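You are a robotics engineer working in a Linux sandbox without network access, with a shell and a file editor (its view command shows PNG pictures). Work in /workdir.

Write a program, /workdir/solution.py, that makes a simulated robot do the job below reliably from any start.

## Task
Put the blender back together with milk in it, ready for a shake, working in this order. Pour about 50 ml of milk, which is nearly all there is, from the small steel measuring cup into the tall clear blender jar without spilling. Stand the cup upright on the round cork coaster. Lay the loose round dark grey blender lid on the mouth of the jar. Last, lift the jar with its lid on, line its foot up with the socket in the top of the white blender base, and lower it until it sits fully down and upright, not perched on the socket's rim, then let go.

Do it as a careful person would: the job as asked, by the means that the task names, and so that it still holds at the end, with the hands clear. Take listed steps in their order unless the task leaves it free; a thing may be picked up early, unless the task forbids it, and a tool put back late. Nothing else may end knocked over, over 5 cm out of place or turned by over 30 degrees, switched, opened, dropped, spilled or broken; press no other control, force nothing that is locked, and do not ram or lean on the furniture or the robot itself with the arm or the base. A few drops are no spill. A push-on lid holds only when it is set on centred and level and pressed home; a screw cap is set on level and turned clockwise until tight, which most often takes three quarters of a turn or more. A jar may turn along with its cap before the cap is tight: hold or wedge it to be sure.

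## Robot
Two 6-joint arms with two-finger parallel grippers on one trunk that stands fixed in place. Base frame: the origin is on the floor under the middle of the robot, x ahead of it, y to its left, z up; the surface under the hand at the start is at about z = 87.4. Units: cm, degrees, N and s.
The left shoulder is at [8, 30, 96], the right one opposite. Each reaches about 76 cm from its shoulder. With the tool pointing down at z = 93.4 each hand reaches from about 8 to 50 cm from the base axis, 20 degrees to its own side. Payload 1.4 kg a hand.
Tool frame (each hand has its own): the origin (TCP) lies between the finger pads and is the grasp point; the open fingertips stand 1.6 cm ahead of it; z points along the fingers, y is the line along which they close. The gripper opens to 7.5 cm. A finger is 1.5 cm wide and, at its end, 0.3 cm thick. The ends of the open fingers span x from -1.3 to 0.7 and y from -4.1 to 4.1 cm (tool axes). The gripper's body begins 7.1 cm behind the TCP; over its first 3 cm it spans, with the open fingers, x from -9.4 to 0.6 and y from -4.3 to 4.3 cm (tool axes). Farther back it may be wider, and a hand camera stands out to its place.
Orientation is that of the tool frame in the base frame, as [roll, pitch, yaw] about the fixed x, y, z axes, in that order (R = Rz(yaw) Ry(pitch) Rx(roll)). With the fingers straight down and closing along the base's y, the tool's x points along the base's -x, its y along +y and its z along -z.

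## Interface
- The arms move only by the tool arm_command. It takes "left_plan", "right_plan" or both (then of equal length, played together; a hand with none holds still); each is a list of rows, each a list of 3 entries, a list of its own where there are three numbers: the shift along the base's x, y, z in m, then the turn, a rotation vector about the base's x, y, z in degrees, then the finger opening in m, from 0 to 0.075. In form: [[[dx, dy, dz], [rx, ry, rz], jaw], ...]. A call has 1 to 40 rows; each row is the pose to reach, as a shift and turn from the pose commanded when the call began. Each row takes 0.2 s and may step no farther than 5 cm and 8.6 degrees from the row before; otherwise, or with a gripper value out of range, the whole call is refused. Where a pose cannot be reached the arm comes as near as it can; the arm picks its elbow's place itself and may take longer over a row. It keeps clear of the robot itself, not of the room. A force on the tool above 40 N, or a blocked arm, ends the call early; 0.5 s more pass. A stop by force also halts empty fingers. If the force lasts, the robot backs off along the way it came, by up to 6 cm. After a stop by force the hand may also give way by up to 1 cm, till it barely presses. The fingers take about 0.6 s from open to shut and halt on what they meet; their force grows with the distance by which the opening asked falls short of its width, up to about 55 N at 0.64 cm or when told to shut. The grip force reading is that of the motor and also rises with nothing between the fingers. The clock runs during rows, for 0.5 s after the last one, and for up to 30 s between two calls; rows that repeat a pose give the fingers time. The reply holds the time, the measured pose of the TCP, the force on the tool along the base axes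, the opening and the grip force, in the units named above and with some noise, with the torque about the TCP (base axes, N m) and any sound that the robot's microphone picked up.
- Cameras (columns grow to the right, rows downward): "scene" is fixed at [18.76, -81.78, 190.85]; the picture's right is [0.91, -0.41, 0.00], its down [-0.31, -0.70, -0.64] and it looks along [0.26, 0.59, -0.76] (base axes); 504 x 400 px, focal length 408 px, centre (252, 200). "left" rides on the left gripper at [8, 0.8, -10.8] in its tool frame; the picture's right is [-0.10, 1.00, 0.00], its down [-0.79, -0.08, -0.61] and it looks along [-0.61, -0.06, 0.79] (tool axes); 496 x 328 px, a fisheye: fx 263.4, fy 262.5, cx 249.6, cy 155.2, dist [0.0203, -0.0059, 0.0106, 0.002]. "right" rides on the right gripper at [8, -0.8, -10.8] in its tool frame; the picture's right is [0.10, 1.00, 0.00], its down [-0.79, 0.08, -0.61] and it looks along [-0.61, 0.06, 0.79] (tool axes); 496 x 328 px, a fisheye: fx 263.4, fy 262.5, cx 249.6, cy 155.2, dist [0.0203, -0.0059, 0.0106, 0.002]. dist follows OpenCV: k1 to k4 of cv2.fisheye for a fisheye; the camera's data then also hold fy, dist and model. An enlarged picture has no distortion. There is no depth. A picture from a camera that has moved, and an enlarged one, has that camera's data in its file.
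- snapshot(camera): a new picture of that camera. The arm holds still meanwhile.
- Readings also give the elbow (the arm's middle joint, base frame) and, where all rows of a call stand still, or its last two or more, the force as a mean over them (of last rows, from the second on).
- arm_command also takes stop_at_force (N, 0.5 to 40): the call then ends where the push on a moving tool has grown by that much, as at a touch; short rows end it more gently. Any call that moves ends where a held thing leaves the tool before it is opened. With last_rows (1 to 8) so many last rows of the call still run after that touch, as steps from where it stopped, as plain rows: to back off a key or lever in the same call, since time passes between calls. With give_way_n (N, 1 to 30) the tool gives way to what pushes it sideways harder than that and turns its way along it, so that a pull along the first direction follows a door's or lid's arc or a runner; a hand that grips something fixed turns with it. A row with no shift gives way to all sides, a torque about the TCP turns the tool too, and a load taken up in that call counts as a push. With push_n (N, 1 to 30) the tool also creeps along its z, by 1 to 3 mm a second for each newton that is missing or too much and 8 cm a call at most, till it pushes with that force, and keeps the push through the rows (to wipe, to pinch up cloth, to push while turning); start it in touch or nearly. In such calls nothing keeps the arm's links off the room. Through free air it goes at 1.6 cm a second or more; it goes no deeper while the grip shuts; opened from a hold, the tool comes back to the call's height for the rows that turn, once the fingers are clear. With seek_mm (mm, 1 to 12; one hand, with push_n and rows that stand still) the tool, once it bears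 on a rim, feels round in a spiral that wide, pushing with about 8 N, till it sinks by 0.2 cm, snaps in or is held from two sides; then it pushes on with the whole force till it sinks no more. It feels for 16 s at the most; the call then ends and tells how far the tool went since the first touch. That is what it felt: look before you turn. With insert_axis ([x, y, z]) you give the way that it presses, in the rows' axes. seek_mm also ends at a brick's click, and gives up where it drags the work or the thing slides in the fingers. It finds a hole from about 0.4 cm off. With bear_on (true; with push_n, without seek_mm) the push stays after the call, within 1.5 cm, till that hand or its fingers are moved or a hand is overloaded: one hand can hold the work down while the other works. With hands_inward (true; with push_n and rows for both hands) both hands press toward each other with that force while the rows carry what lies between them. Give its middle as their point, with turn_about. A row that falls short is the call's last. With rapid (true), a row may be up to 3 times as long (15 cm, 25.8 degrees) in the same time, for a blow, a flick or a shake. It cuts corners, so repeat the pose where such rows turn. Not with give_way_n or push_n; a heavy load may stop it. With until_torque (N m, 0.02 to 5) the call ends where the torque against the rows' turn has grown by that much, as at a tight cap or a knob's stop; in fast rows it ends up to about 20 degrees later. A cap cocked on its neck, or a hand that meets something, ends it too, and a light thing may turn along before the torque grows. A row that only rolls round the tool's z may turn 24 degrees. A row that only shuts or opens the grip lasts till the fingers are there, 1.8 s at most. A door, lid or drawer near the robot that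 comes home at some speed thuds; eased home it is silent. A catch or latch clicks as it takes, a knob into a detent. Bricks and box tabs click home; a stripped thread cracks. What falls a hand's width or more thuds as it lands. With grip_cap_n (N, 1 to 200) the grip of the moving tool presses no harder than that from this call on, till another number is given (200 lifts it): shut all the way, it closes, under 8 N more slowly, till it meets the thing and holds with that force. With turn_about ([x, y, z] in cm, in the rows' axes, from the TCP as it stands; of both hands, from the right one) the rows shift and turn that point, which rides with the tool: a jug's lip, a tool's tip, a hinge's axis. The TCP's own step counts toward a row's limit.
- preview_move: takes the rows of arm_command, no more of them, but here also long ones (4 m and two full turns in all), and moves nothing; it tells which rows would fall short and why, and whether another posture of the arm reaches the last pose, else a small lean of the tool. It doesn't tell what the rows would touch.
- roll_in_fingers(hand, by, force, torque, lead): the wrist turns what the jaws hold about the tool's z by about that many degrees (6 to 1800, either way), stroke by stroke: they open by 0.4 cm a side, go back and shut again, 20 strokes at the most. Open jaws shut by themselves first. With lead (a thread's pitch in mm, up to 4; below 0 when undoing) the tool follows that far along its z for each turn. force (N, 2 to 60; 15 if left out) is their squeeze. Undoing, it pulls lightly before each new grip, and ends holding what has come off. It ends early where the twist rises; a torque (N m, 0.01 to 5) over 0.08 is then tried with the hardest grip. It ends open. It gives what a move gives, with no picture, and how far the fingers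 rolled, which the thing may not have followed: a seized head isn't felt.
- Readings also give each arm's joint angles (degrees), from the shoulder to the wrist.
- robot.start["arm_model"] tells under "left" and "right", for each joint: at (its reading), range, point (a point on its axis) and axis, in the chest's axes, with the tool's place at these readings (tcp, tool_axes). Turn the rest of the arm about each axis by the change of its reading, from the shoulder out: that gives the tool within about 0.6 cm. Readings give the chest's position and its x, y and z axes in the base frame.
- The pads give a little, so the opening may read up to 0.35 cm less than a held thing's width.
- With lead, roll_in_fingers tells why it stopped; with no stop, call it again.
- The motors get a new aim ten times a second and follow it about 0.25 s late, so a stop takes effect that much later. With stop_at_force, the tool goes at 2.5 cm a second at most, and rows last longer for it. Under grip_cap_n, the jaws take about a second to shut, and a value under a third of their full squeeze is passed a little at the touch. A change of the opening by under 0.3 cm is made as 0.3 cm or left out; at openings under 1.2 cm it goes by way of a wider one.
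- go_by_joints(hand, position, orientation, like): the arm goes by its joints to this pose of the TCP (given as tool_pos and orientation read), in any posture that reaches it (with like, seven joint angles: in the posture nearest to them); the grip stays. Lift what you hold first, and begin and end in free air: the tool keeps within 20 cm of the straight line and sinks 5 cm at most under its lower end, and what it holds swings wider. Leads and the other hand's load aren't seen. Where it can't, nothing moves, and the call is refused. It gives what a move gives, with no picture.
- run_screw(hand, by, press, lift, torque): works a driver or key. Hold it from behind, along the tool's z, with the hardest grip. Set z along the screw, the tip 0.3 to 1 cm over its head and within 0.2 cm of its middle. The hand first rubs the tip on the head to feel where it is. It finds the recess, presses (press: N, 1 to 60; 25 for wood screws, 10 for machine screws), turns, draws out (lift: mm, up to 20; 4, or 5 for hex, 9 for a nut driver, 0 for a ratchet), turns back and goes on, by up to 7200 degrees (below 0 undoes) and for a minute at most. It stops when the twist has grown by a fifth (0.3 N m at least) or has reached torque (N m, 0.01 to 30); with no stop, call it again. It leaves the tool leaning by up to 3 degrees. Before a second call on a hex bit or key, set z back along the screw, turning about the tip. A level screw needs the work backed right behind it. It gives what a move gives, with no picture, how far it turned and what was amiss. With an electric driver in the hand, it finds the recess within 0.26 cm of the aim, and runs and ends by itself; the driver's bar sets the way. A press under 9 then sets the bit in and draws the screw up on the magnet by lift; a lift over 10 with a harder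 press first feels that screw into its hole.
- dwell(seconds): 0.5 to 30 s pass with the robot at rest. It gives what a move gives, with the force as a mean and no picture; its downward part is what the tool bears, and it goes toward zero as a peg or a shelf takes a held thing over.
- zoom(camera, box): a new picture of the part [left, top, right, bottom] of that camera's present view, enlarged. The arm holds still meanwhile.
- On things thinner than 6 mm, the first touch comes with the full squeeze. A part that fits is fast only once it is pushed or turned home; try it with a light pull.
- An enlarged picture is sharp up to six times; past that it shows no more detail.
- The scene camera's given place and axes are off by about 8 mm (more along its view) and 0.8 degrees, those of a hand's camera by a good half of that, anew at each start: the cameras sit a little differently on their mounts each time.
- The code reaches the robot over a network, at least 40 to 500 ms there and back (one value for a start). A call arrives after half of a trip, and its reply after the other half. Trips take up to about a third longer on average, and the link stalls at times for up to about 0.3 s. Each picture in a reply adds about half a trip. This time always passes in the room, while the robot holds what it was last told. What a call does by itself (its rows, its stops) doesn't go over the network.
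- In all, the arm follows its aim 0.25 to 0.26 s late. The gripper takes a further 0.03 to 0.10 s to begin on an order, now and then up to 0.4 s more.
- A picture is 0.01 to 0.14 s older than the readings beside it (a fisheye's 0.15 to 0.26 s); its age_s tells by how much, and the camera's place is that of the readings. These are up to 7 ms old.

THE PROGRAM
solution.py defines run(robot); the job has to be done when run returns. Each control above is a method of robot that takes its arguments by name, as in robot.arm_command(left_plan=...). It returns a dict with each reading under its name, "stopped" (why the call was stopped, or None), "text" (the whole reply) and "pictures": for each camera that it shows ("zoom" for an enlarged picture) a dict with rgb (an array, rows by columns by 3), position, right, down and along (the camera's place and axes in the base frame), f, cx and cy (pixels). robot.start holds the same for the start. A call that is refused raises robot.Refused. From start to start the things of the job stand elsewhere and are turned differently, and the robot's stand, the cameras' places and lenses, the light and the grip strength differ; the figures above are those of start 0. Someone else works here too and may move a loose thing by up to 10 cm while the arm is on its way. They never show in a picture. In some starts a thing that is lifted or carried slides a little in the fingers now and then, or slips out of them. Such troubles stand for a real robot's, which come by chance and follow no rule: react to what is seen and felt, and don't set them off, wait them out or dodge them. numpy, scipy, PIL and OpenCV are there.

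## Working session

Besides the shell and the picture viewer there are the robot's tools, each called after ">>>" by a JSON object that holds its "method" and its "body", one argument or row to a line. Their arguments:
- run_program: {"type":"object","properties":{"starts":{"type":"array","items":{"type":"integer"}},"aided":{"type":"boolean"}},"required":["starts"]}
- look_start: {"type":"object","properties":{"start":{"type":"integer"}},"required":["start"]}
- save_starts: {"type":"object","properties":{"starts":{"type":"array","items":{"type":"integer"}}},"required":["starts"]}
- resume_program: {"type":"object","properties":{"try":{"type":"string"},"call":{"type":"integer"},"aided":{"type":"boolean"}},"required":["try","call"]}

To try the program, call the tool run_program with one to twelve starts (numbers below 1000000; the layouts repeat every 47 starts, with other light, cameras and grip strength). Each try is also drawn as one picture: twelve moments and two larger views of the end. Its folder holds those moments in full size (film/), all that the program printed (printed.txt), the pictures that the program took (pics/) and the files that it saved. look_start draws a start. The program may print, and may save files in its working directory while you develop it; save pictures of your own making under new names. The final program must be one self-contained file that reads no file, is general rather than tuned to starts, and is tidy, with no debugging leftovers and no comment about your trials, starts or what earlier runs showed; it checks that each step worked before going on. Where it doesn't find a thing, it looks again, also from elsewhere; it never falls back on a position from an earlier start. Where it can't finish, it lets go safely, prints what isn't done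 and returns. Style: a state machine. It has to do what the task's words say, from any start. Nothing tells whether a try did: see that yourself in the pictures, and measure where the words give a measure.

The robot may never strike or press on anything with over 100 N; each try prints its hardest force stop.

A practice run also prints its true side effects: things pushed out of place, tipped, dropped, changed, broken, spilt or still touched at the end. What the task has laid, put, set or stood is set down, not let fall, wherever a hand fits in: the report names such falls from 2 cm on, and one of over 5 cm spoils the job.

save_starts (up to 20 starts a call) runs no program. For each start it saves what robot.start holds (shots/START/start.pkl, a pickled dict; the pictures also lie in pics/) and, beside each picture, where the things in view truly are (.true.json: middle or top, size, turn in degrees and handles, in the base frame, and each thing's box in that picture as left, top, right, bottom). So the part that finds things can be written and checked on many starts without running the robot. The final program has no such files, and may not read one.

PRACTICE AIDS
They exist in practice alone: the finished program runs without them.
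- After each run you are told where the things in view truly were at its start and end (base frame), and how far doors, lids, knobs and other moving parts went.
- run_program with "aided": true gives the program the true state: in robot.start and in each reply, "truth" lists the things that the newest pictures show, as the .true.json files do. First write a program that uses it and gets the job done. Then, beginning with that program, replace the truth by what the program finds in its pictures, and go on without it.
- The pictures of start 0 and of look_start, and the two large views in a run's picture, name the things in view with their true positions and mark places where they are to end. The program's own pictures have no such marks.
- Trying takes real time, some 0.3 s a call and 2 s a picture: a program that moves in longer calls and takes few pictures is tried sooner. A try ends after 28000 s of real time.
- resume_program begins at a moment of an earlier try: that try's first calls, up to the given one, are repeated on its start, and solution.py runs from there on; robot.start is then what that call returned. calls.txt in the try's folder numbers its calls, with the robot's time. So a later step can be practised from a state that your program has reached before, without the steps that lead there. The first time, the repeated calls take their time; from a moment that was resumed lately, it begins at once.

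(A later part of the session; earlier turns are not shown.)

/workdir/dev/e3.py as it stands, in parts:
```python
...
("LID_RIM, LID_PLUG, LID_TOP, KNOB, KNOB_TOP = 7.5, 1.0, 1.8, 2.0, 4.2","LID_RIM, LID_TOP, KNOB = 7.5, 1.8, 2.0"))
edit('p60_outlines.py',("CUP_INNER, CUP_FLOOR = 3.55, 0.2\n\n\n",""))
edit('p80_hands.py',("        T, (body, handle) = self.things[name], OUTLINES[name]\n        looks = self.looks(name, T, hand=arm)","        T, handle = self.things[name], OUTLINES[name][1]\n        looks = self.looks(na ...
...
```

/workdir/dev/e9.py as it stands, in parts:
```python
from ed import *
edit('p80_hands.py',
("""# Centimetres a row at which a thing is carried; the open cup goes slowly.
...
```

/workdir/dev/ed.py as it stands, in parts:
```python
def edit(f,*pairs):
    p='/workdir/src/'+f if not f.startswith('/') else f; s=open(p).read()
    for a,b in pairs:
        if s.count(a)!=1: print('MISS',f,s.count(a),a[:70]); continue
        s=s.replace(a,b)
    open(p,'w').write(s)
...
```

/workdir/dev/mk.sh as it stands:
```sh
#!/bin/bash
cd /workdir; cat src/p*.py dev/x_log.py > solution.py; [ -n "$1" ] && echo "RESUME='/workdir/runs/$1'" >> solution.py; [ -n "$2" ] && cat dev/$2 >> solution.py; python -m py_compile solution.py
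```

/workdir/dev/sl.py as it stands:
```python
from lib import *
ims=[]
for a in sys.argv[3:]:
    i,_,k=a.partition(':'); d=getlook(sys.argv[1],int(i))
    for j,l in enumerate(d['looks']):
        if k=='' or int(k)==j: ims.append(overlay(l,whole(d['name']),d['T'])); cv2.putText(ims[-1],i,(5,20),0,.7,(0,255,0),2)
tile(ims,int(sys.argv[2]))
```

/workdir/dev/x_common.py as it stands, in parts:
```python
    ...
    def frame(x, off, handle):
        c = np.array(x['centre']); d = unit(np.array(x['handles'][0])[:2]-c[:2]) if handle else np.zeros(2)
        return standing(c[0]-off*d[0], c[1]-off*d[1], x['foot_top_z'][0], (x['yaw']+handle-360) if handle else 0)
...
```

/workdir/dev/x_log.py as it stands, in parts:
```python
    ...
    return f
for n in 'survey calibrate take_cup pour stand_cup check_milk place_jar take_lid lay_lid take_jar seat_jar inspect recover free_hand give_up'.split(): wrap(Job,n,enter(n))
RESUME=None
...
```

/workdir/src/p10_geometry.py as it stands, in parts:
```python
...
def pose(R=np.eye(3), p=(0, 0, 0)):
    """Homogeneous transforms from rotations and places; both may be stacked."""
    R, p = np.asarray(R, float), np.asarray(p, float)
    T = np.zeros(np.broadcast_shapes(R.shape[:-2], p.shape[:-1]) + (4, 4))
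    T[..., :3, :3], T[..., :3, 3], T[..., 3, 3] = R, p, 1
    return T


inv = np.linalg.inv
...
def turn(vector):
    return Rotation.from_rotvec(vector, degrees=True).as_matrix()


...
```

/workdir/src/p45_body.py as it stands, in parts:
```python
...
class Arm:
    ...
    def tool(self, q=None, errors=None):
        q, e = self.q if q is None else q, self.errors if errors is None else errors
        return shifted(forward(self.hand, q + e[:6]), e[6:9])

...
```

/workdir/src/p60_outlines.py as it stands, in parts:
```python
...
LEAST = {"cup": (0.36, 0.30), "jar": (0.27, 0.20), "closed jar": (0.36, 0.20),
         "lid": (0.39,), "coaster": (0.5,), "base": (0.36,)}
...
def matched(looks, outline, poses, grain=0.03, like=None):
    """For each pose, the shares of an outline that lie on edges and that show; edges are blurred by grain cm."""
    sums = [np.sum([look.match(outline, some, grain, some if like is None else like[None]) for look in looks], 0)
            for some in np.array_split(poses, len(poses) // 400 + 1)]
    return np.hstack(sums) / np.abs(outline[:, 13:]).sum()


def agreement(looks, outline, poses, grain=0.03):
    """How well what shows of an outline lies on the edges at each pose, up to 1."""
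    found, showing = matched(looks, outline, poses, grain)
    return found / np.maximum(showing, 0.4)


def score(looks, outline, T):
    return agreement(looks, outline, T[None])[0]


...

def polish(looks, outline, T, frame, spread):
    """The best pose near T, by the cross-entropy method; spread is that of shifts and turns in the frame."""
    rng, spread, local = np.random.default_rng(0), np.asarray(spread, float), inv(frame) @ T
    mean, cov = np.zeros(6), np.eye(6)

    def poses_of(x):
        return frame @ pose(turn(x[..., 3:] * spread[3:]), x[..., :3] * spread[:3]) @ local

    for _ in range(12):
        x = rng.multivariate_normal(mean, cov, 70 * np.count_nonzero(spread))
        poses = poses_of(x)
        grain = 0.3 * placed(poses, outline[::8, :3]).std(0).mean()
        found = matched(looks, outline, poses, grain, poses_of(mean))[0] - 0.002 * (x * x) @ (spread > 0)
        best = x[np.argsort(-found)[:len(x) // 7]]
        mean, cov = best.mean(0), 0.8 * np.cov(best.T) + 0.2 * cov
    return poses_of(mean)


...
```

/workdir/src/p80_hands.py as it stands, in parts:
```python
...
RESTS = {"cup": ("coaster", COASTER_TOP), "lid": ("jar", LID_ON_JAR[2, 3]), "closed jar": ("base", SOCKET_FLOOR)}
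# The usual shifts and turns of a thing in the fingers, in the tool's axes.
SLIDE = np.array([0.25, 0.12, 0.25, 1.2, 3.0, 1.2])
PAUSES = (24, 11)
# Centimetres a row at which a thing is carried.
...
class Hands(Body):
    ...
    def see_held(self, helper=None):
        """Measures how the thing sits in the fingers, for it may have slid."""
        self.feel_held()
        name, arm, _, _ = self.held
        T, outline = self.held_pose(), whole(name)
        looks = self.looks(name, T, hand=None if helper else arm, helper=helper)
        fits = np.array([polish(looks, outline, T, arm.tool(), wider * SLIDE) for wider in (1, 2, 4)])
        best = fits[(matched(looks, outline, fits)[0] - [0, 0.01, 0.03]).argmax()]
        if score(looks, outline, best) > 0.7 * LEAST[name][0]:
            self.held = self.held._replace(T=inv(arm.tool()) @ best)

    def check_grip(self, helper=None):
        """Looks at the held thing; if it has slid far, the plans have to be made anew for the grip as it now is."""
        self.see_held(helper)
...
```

```bash
cd /workdir; grep -h "L29\|L30\|L31\|L32\|L69\|L70\|L71\|L72" runs/051_start33/log.txt | cut -c1-220; grep -h "L5[0-3]" runs/051_start39/log.txt | cut -c1-220;  cd dev; export OMP_NUM_THREADS=1; python sl.py 051_start33 4 30 70
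```

```text
 338 #202 held cup (52.68,18.35,104.23 h147.9 t4.1) d [-0.07 -0.03  0.09] [-1.1  0.2  0.7] [0.21 0.33] w 1.71 F 57.5 TRUE [48.3, 20.1, 107.0] y147.0 t6 z103.5 L29
 343 #206 held cup (52.77,23.77,94.24 h151.4 t3.8) d [ 0.25 -0.09  0.  ] [-0.4  0.8  0.4] [0.   0.28] w 1.71 F 57.0 TRUE [48.0, 25.4, 97.0] y150.0 t5 z93.7 L30
 343 #208 held cup (52.87,23.67,93.92 h151.5 t4.9) d [ 0.1  -0.11 -0.32] [0.4 1.2 0.2] [0.  0.3] w 1.71 F 57.0 TRUE [48.0, 25.4, 97.0] y150.0 t5 z93.7 L31
 353 #214 held cup (53.06,23.61,94.42 h149.5 t0.7) d [-0.12  0.04 -0.03] [ 0.6  0.1 -0.6] [0.32 0.29] w 1.71 F 57.4 TRUE [48.1, 25.5, 97.2] y149.0 t1 z94.5 L32
 667 #426 held closed jar (45.57,11.82,93.93 h-92.3 t0.7) d [0.1  0.03 0.  ] [ 0.1 -0.  -0.4] [0.58 0.18] w 1.62 F 57.2 TRUE [44.3, 8.7, 104.9] y89.0 t0 z93.8 L69
 679 #433 held closed jar (49.02,-0.74,100.95 h-107.0 t34.4) d [-8.71 -3.49 -2.19] [-13.4  33.2  -3.2] [0.27 0.1 ] w 1.71 F 56.8 TRUE [53.2, -2.1, 110.2] y65.0 t38 z94.2 L70
 686 #436 refine base True (77.78,-15.84,91.40 h0.0 t0.0) d [-0.  0.  0.] [0.68] TRUE [76.5, -16.5, 104.9] y-80.0 tNone z0 L71
 690 #440 held closed jar (48.84,-0.96,100.39 h-114.2 t37.6) d [-0.18 -0.22 -0.57] [-1.8  2.9 -8.1] [0.46 0.1 ] w 1.71 F 56.4 TRUE [53.3, -2.1, 110.3] y65.0 t38 z94.3 L72
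 420 #259 refine jar True (47.52,-10.36,91.40 h-3.5 t0.0) d [-0.  -0.1  0. ] [0.4] TRUE [49.3, -10.2, 102.4] y175.0 t0 z91.4 L50
 449 #278 held jar (47.43,-11.24,92.79 h-3.4 t2.9) d [ 0.1  -0.67 -0.2 ] [-2.3 -0.1  0.9] [0.29 0.16] w 1.51 F 53.9 TRUE [49.4, -10.2, 103.8] y175.0 t2 z92.4 L51
 454 #282 held jar (47.27,-10.35,93.91 h-4.6 t1.1) d [-0.16  0.01  0.02] [-0.1  0.6 -0.6] [0.22 0.13] w 1.51 F 53.5 TRUE [49.4, -9.9, 105.0] y174.0 t2 z93.5 L52
 463 #288 held jar (46.73,-14.41,94.80 h-52.3 t2.0) d [ 0.29  0.25 -0.24] [ 0.4 -1.2 -2.8] [0.27 0.19] w 1.48 F 54.0 TRUE [47.1, -16.2, 105.9] y129.0 t3 z94.5 L53
```

View /workdir/dev/a.png

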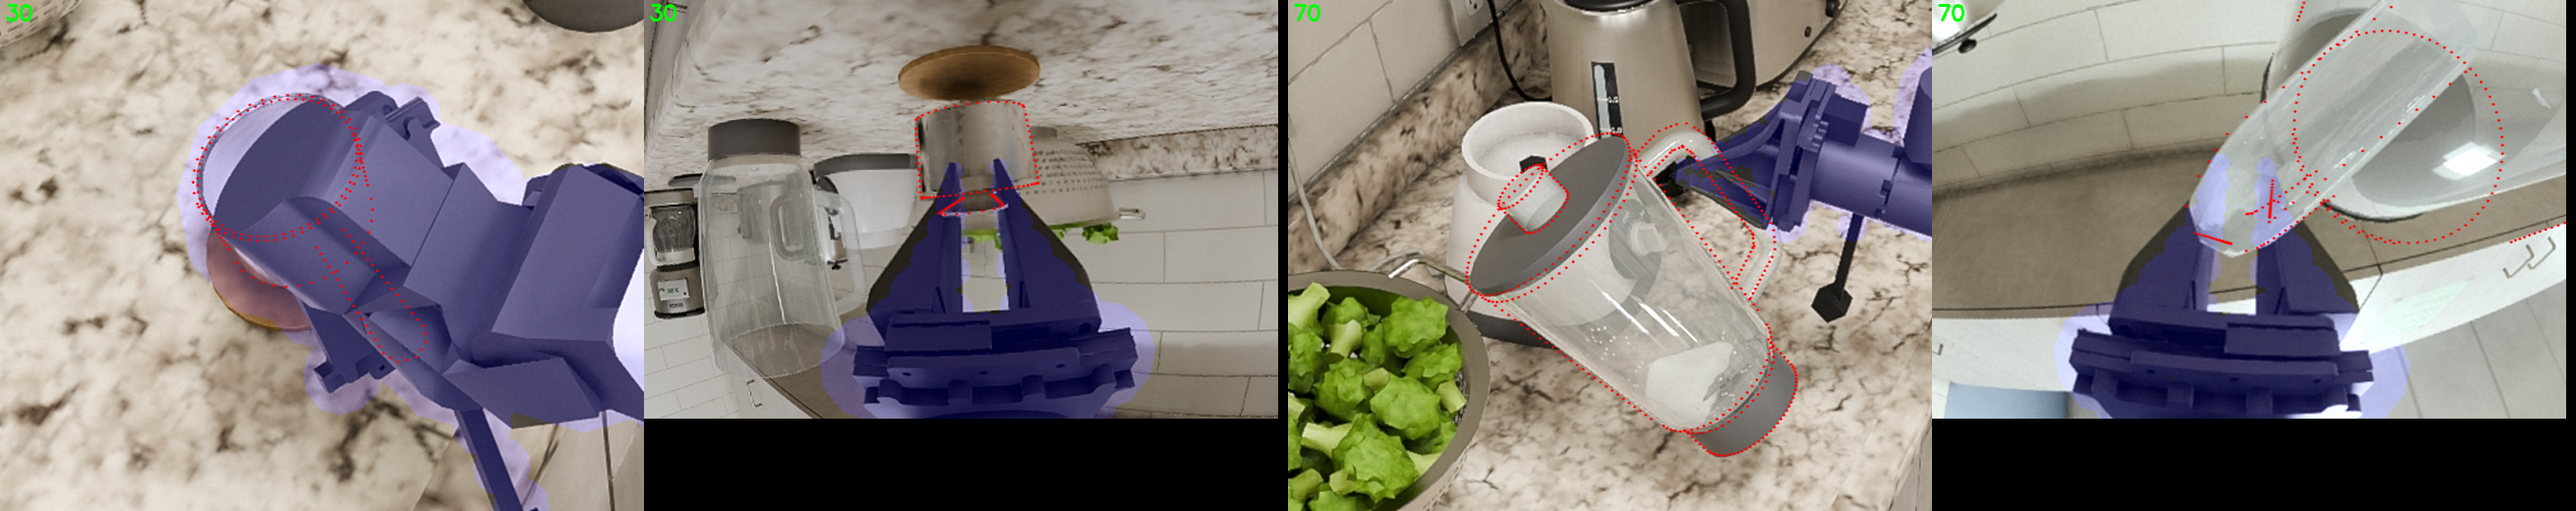

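```bash
cd /workdir/dev; cat > e10.py <<'E'
from ed import edit
edit('p60_outlines.py',('''def polish(looks, outline, T, frame, spread):
    """The best pose near T, by the cross-entropy method; spread is that of shifts and turns in the frame."""
''','''def search_widely(looks, outline, T, frame, spread):
    """The best pose that is found by polishing the best of many wild guesses around T."""
    x = np.random.default_rng(0).normal(size=(12000, 6)) * spread
    poses = frame @ pose(turn(x[:, 3:]), x[:, :3]) @ inv(frame) @ T
    guesses = poses[np.argsort(-matched(looks, outline[::3], poses, 0.4)[0])[:5]]
    fits = np.array([polish(looks, outline, guess, frame, np.minimum(spread, [1, 1, 1, 5, 5, 5])) for guess in guesses])
    return fits[matched(looks, outline, fits)[0].argmax()]


def polish(looks, outline, T, frame, spread):
    """The best pose near T, by the cross-entropy method; spread is that of shifts and turns in the frame."""
'''))
edit('p80_hands.py',('''# The usual shifts and turns of a thing in the fingers, in the tool's axes.
SLIDE = np.array([0.25, 0.12, 0.25, 1.2, 3.0, 1.2])
''','''# Shifts and turns of a thing in the fingers, in the tool's axes: the usual ones and those when it swings round.
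SLIDE, SWING = np.array([0.25, 0.12, 0.25, 1.2, 3.0, 1.2]), np.array([1.5, 0.5, 1.0, 10.0, 25.0, 5.0])
'''),('''        best = fits[(matched(looks, outline, fits)[0] - [0, 0.01, 0.03]).argmax()]
        if score(looks, outline, best) > 0.7 * LEAST[name][0]:
''','''        best = fits[(matched(looks, outline, fits)[0] - [0, 0.01, 0.03]).argmax()]
        if score(looks, outline, best) < 0.8 * LEAST[name][0]:
            fits = np.array([best, search_widely(looks, outline, T, arm.tool(), SWING)])
            best = fits[(agreement(looks, outline, fits) - [0, 0.15]).argmax()]
        if score(looks, outline, best) > 0.7 * LEAST[name][0]:
'''))
E
python e10.py; sed -i "s/take_cup pour stand_cup/take_cup fetch_jar pour stand_cup/" x_log.py; awk 'length>120' ../src/*.py; cat ../src/p65_plans.py; grep -n "state" ../runs/056_start485/calls.txt | head -3; ls ../runs/056_start485/*.pkl | grep state; ls ../runs/056_start486 | grep state
```

```text
# ---------------------------------------------------------------- grips and plans

# T is the tool in the thing's frame, and back the way from there to where the open hand waits.
# The opening lies between the two widths while the thing is held. A cup pours toward lip.
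Grip = namedtuple("Grip", "T back jaw widths cost lip", defaults=[0.0])


def jar_grips():
    """The fingers cross the handle, so that the jar's weight bears on their faces."""
    crossings = (60, 2.1, 7), (68, 2.1, 3.4), (76, 2.1, 1.2), (86, 2.1, 0), (99, 1.8, 0.9), (106, 0.5, 5)
    heights = (83, 10.8), (90, 11.2), (90, 12.6), (97, 12.4), (97, 13.8), (104, 14.8)
    for (across, depth, cost), side, (lean, z) in product(crossings, (1, -1), heights):
        T = pose(spin(1, 5.2) @ pointing(180 + side * across, lean), [9.88 + 0.091 * z, 0, z]) @ pose(p=depth * UP)
        yield Grip(T, -(depth + 4.2) * T[:3, 2], 3.6, (1.1, 1.9), abs(lean - 93) / 20 + cost)


def cup_grips():
    """By the edges of the handle, or else by the rim, away from where it pours."""
    for lean, lip in product((-30, -15, 0, 15, 30, 42, 52, 58), (90, -90)):
        yield Grip(pose(pointing(180, lean), [7.8, 0, 4.9]), 4 * UP, 4.6, (1.3, 2.2), 0.5 * (not 0 <= lean < 55), lip)
    for place, side, lean in product((-110, -85, -60, -40, 40, 60, 85, 110), (1, -1), (25, 45)):
        T = standing(0, 0, 0, place) @ pose(pointing(90 * side, lean), [3.75, 0, CUP_HEIGHT - 0.6])
        yield Grip(T, 4.5 * UP, 3.6, (0.1, 1.2), 2.0, place + 180)


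def lid_grips():
    for heading, lean in product(range(-75, 76, 25), (40, 52)):
        yield Grip(pose(pointing(heading, lean), 3.3 * UP), 3.5 * UP, 6.8, (3.4, 4.3), 0.0)


GRIPS = {"jar": list(jar_grips()), "cup": list(cup_grips()), "lid": list(lid_grips())}
GRIPS["closed jar"] = GRIPS["jar"]
HEADINGS = np.arange(0, 360, 15.0)
LIFT, OVER_RIM, MOST_TILT, DIP, MOVE_COST = 2.5, SOCKET_DEPTH + 1.8, 97.0, 7.0, 4.0


def regripped(grip, T):
    """The grip with the tool at another pose on the thing."""
    return grip._replace(T=T, back=T[:3, :3] @ grip.T[:3, :3].T @ grip.back)


def shortfall(value, enough, least, limit):
    """Nothing where the value is enough, some down to the least, much below that, and infinite below the limit."""
    share = np.maximum(enough - value, 0) / (enough - least)
    return np.where(value > limit, np.where(share < 1, 2, 12) * share ** 2, np.inf)


def strain(arm, chain, jaw, things):
    """How awkward it is for the tool to pass through a chain of poses (links, ..., 4, 4)."""
    q = arm.joints(np.asarray(chain))
    cost = shortfall(arm.room(q).min(0), 14, 2, -4)
    fine = np.flatnonzero(np.isfinite(cost))
    for some in np.array_split(fine, len(fine) // 500 + 1):
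        gaps = arm.gap(q.reshape(len(q), -1, 6)[:, some], jaw, things)
        cost.flat[some] += shortfall(gaps.min(0), 2.2, 0.5, -0.3)
    return cost


def grip_strain(arm, grip, poses, things):
    """The strain of taking or leaving a thing at these poses."""
    T = poses @ grip.T
    chain = [T, poses @ shifted(grip.T, grip.back)]
    reaches = arm.room(arm.joints(shifted(T, LIFT * UP))) > 2
    return np.where(reaches, strain(arm, chain, grip.jaw, things) + grip.cost / 2, np.inf)


def turned(T):
    """A pose in all headings."""
    return T @ standing(0, 0, 0, HEADINGS)


def free_places(name, things):
    """Poses on the counter at which a thing may be put down."""
    x, y = np.meshgrid(COUNTER_EDGE + np.arange(7.5, 21, 4), np.arange(-12, 46, 5.0))
    poses = turned(shifted(things["kitchen"], np.c_[x.ravel(), y.ravel(), 0 * x.ravel()])[:, None]).reshape(-1, 4, 4)
    return poses[room_gap(moved_balls(poses, SKIN[name]), without(things, name), worktop=False) > 2.0]


def rocking(toward, angle):
    """The pose of a jar that has tipped over the edge of its foot toward a side, in its own former frame."""
    toward = unit(toward * [1, 1, 0])
    R = turn(angle * np.cross(UP, toward))
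    return pose(R, FOOT * (toward - R @ toward))


def leaning_places(name, arm, grip, things, angle):
    """Free places with the thing leaning away from the hand, and the strain of setting it down and righting it."""
    stands, lean = free_places(name, things), rocking(grip.T[:3, 2], angle)
    righted = regripped(grip, pose((lean @ grip.T)[:3, :3], grip.T[:3, 3]))
    costs = np.maximum(grip_strain(arm, grip, stands @ lean, things), grip_strain(arm, righted, stands, things))
    clear = room_gap(moved_balls(stands @ lean, SKIN[name]), things, worktop=False) > 1.5
    return stands @ lean, np.where(clear, costs + angle / 5, np.inf)


def pouring(jar, grip, heading, tilt):
    """The pose of the cup as it pours toward a heading, with all of it above the jar's mouth."""
    R = spin(2, heading) @ spin(1, tilt) @ spin(2, -grip.lip)
    high = JAR_HEIGHT + np.maximum(1.8, 1.4 + CUP_HEIGHT * np.cos(np.radians(tilt)))
    lip = jar[:3, 3] + spin(2, heading) @ [-1.5, 0, 0] + np.multiply.outer(high, UP)
    return pose(R, lip - R @ spin(2, grip.lip) @ [CUP_RIM, 0, CUP_HEIGHT])


def pour_strain(arm, grip, things):
    """For each heading, the strain of pouring that way."""
    cups = np.array([pouring(things["jar"], grip, HEADINGS, tilt) for tilt in (0, 35, 70, MOST_TILT)])
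    clear = room_gap(moved_balls(cups, SKIN["cup"]), without(things, "cup")).min(0) > 0.6
    return np.where(clear, strain(arm, cups @ grip.T, grip.widths[1], without(things, "cup")), np.inf)


def pour_strain_at(arms, things, jars):
    """For each pose of the jar, the least strain of pouring into it with the cup held by its handle."""
    spots, index = np.unique(jars[:, :3, 3].round(2), axis=0, return_inverse=True)
    grips = [grip for grip in GRIPS["cup"] if grip.cost < 1]
    costs = [min(pour_strain(arm, grip, {**things, "jar": pose(p=spot)}).min() for arm in arms for grip in grips)
             for spot in spots]
    return np.array(costs)[index.ravel()]


def coaster_places(things):
    return turned(shifted(things["coaster"], COASTER_TOP * UP))


def coaster_strain(arm, grip, things):
    """For each heading, the strain of standing the cup on the coaster."""
    places, others = coaster_places(things), without(things, "cup", "coaster")
    clear = room_gap(moved_balls(places, SKIN["cup"]), others) > 0.4
    return np.where(clear, grip_strain(arm, grip, places, others), np.inf)


def lid_places(jars):
    return turned((jars @ LID_ON_JAR)[..., None, :, :])


def lid_strain(arm, grip, things, jars):
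    """For each pose of the jar and each heading, the strain of laying the lid on it."""
    places = lid_places(jars)
    chain = [places @ grip.T, places @ shifted(grip.T, grip.back), dipping(arm, places, 0, 0, 1.5) @ grip.T]
    return strain(arm, chain, grip.jaw, without(things, "lid", "jar"))


def lid_strain_at(arms, things, jars):
    """For each pose of the jar, the least strain of laying the lid on it, with that of fetching the lid."""
    spots, index = np.unique(jars[:, :3, 3].round(2), axis=0, return_inverse=True)
    costs, others = [], without(things, "lid")
    for arm in arms:
        fetch = min(MOVE_COST, *(grip_strain(arm, grip, things["lid"][None], others)[0] for grip in GRIPS["lid"]))
        costs += [fetch + lid_strain(arm, grip, things, pose(p=spots)).min(-1) for grip in GRIPS["lid"][:2]]
    return np.min(costs, 0)[index.ravel()]


def seat_places(things):
    return turned(shifted(things["base"], SOCKET_FLOOR * UP))


def dipping(arm, seats, ahead, aside, height, dip=DIP):
    """The pose of a round thing with its edge dipped on the side of the arm, shifted from its seat."""
    away = spin(2, bearing(seats[..., :3, 3] - arm_root(arm.hand)))
    R = away @ spin(1, -dip) @ inv(away) @ seats[..., :3, :3]
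    return pose(R, seats[..., :3, 3] + away @ [ahead, aside, height])


def before_seat(arm, seats):
    """Where the jar waits, upright, before it goes into the socket; right above that it would be out of reach."""
    return dipping(arm, seats, -3, 0, SOCKET_DEPTH + LIFT, 0)


def seat_strain(arm, grip, things, eye):
    """For each heading, the strain of seating the jar; the arm should not hide the socket from the eye."""
    seats = seat_places(things)
    way = [before_seat(arm, seats), dipping(arm, seats, 1.1, 0, OVER_RIM), dipping(arm, seats, 0, 0, 1.5), seats]
    chain = [T @ grip.T for T in way] + [seats @ shifted(grip.T, grip.back)]
    cost = strain(arm, chain, grip.jaw, without(things, "jar", "closed jar", "lid"))
    rim = placed(things["base"], ring(SOCKET_OUTER, SOCKET_RIM, 16))
    for i in np.flatnonzero(np.isfinite(cost)):
        cost[i] += 1.5 * hidden(eye, rim, arm.balls(arm.joints(chain[1][i]), 1.5)).mean()
    return cost


def easiest(costs):
    """The index of the cheapest heading, with cheap neighbours preferred."""
    if not np.isfinite(costs.min()):
        raise Trouble("the goal is out of reach with this grip")
    return (costs + (np.roll(costs, 1).clip(0, 3) + np.roll(costs, -1).clip(0, 3)) / 4).argmin()


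Move = namedtuple("Move", "cost arm grip place")


def plan_move(name, T, pairs, things, finish_with, finish_from, usable):
    """The first grip of the cheapest way to a goal, and the place for the thing if it must be put down.

    Each pair is an arm and a grip. usable(arm, grip) is the cost of beginning with a grip, finish_with(arm, grip) that
    of finishing with it, and finish_from(poses) that of the pose from which the thing is taken for the last time.
    """
    now, finish = (np.array([cost(arm, grip) for arm, grip in pairs]) for cost in (usable, finish_with))
    direct = now + finish + finish_from(T[None])[0]
    best = Move(direct.min(), *pairs[direct.argmin()], None)
    places = free_places(name, things)
    if best.cost < MOVE_COST + 1 or not len(places):
        return best
    table = np.array([grip_strain(arm, grip, places, without(things, name)) for arm, grip in pairs])
    left = (table + finish[:, None]).min(0) + finish_from(places)
    for _ in range(3):
        left = np.minimum(left, MOVE_COST + (table + (table + left).min(1, keepdims=True)).min(0))
    total = now[:, None] + MOVE_COST + table + left + apart(places, T) / 40
    i, k = np.unravel_index(total.argmin(), total.shape)
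    return best if best.cost <= total[i, k] else Move(total[i, k], *pairs[i], places[k])


../runs/056_start485/state126.pkl
../runs/056_start485/state148.pkl
../runs/056_start485/state174.pkl
../runs/056_start485/state200.pkl
../runs/056_start485/state213.pkl
../runs/056_start485/state240.pkl
../runs/056_start485/state250.pkl
../runs/056_start485/state300.pkl
../runs/056_start485/state302.pkl
../runs/056_start485/state320.pkl
../runs/056_start485/state357.pkl
../runs/056_start485/state379.pkl
../runs/056_start485/state451.pkl
../runs/056_start485/state466.pkl
../runs/056_start485/state480.pkl
../runs/056_start485/state491.pkl
../runs/056_start485/state515.pkl
../runs/056_start485/state535.pkl
../runs/056_start485/state557.pkl
../runs/056_start485/state559.pkl
../runs/056_start485/state593.pkl
../runs/056_start485/state86.pkl
state100.pkl
state114.pkl
state118.pkl
state122.pkl
state126.pkl
state130.pkl
state134.pkl
state138.pkl
state142.pkl
state146.pkl
state150.pkl
state154.pkl
state158.pkl
state162.pkl
state166.pkl
state170.pkl
state174.pkl
state178.pkl
state182.pkl
state186.pkl
state190.pkl
state194.pkl
state198.pkl
```

```bash
cd /workdir/dev; sh mk.sh; tail -3 ../solution.py | cut -c1-150; df -h /workdir | tail -1
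```

```text
    JOB.arms=[made(Arm,dict(a,robot=spy)) for a in d.pop('_arms')]; JOB.scene=made(View,d.pop('_views')[0])
    h=d.pop('_held'); JOB.held=h and Held(h[0],JOB.arms[h[1]],Grip(*h[2]) if isinstance(h[2],tuple) else GRIPS[h[0]][h[2]],h[3]); JOB.way_out=None; JO
    state=d.pop('_state'); CLOCK[:]=d.pop('_clock'); JOB.__dict__.update(d); JOB.survey=getattr(JOB,state); JOB.run()
/dev/vda        252G   18G   64G  22% /
```

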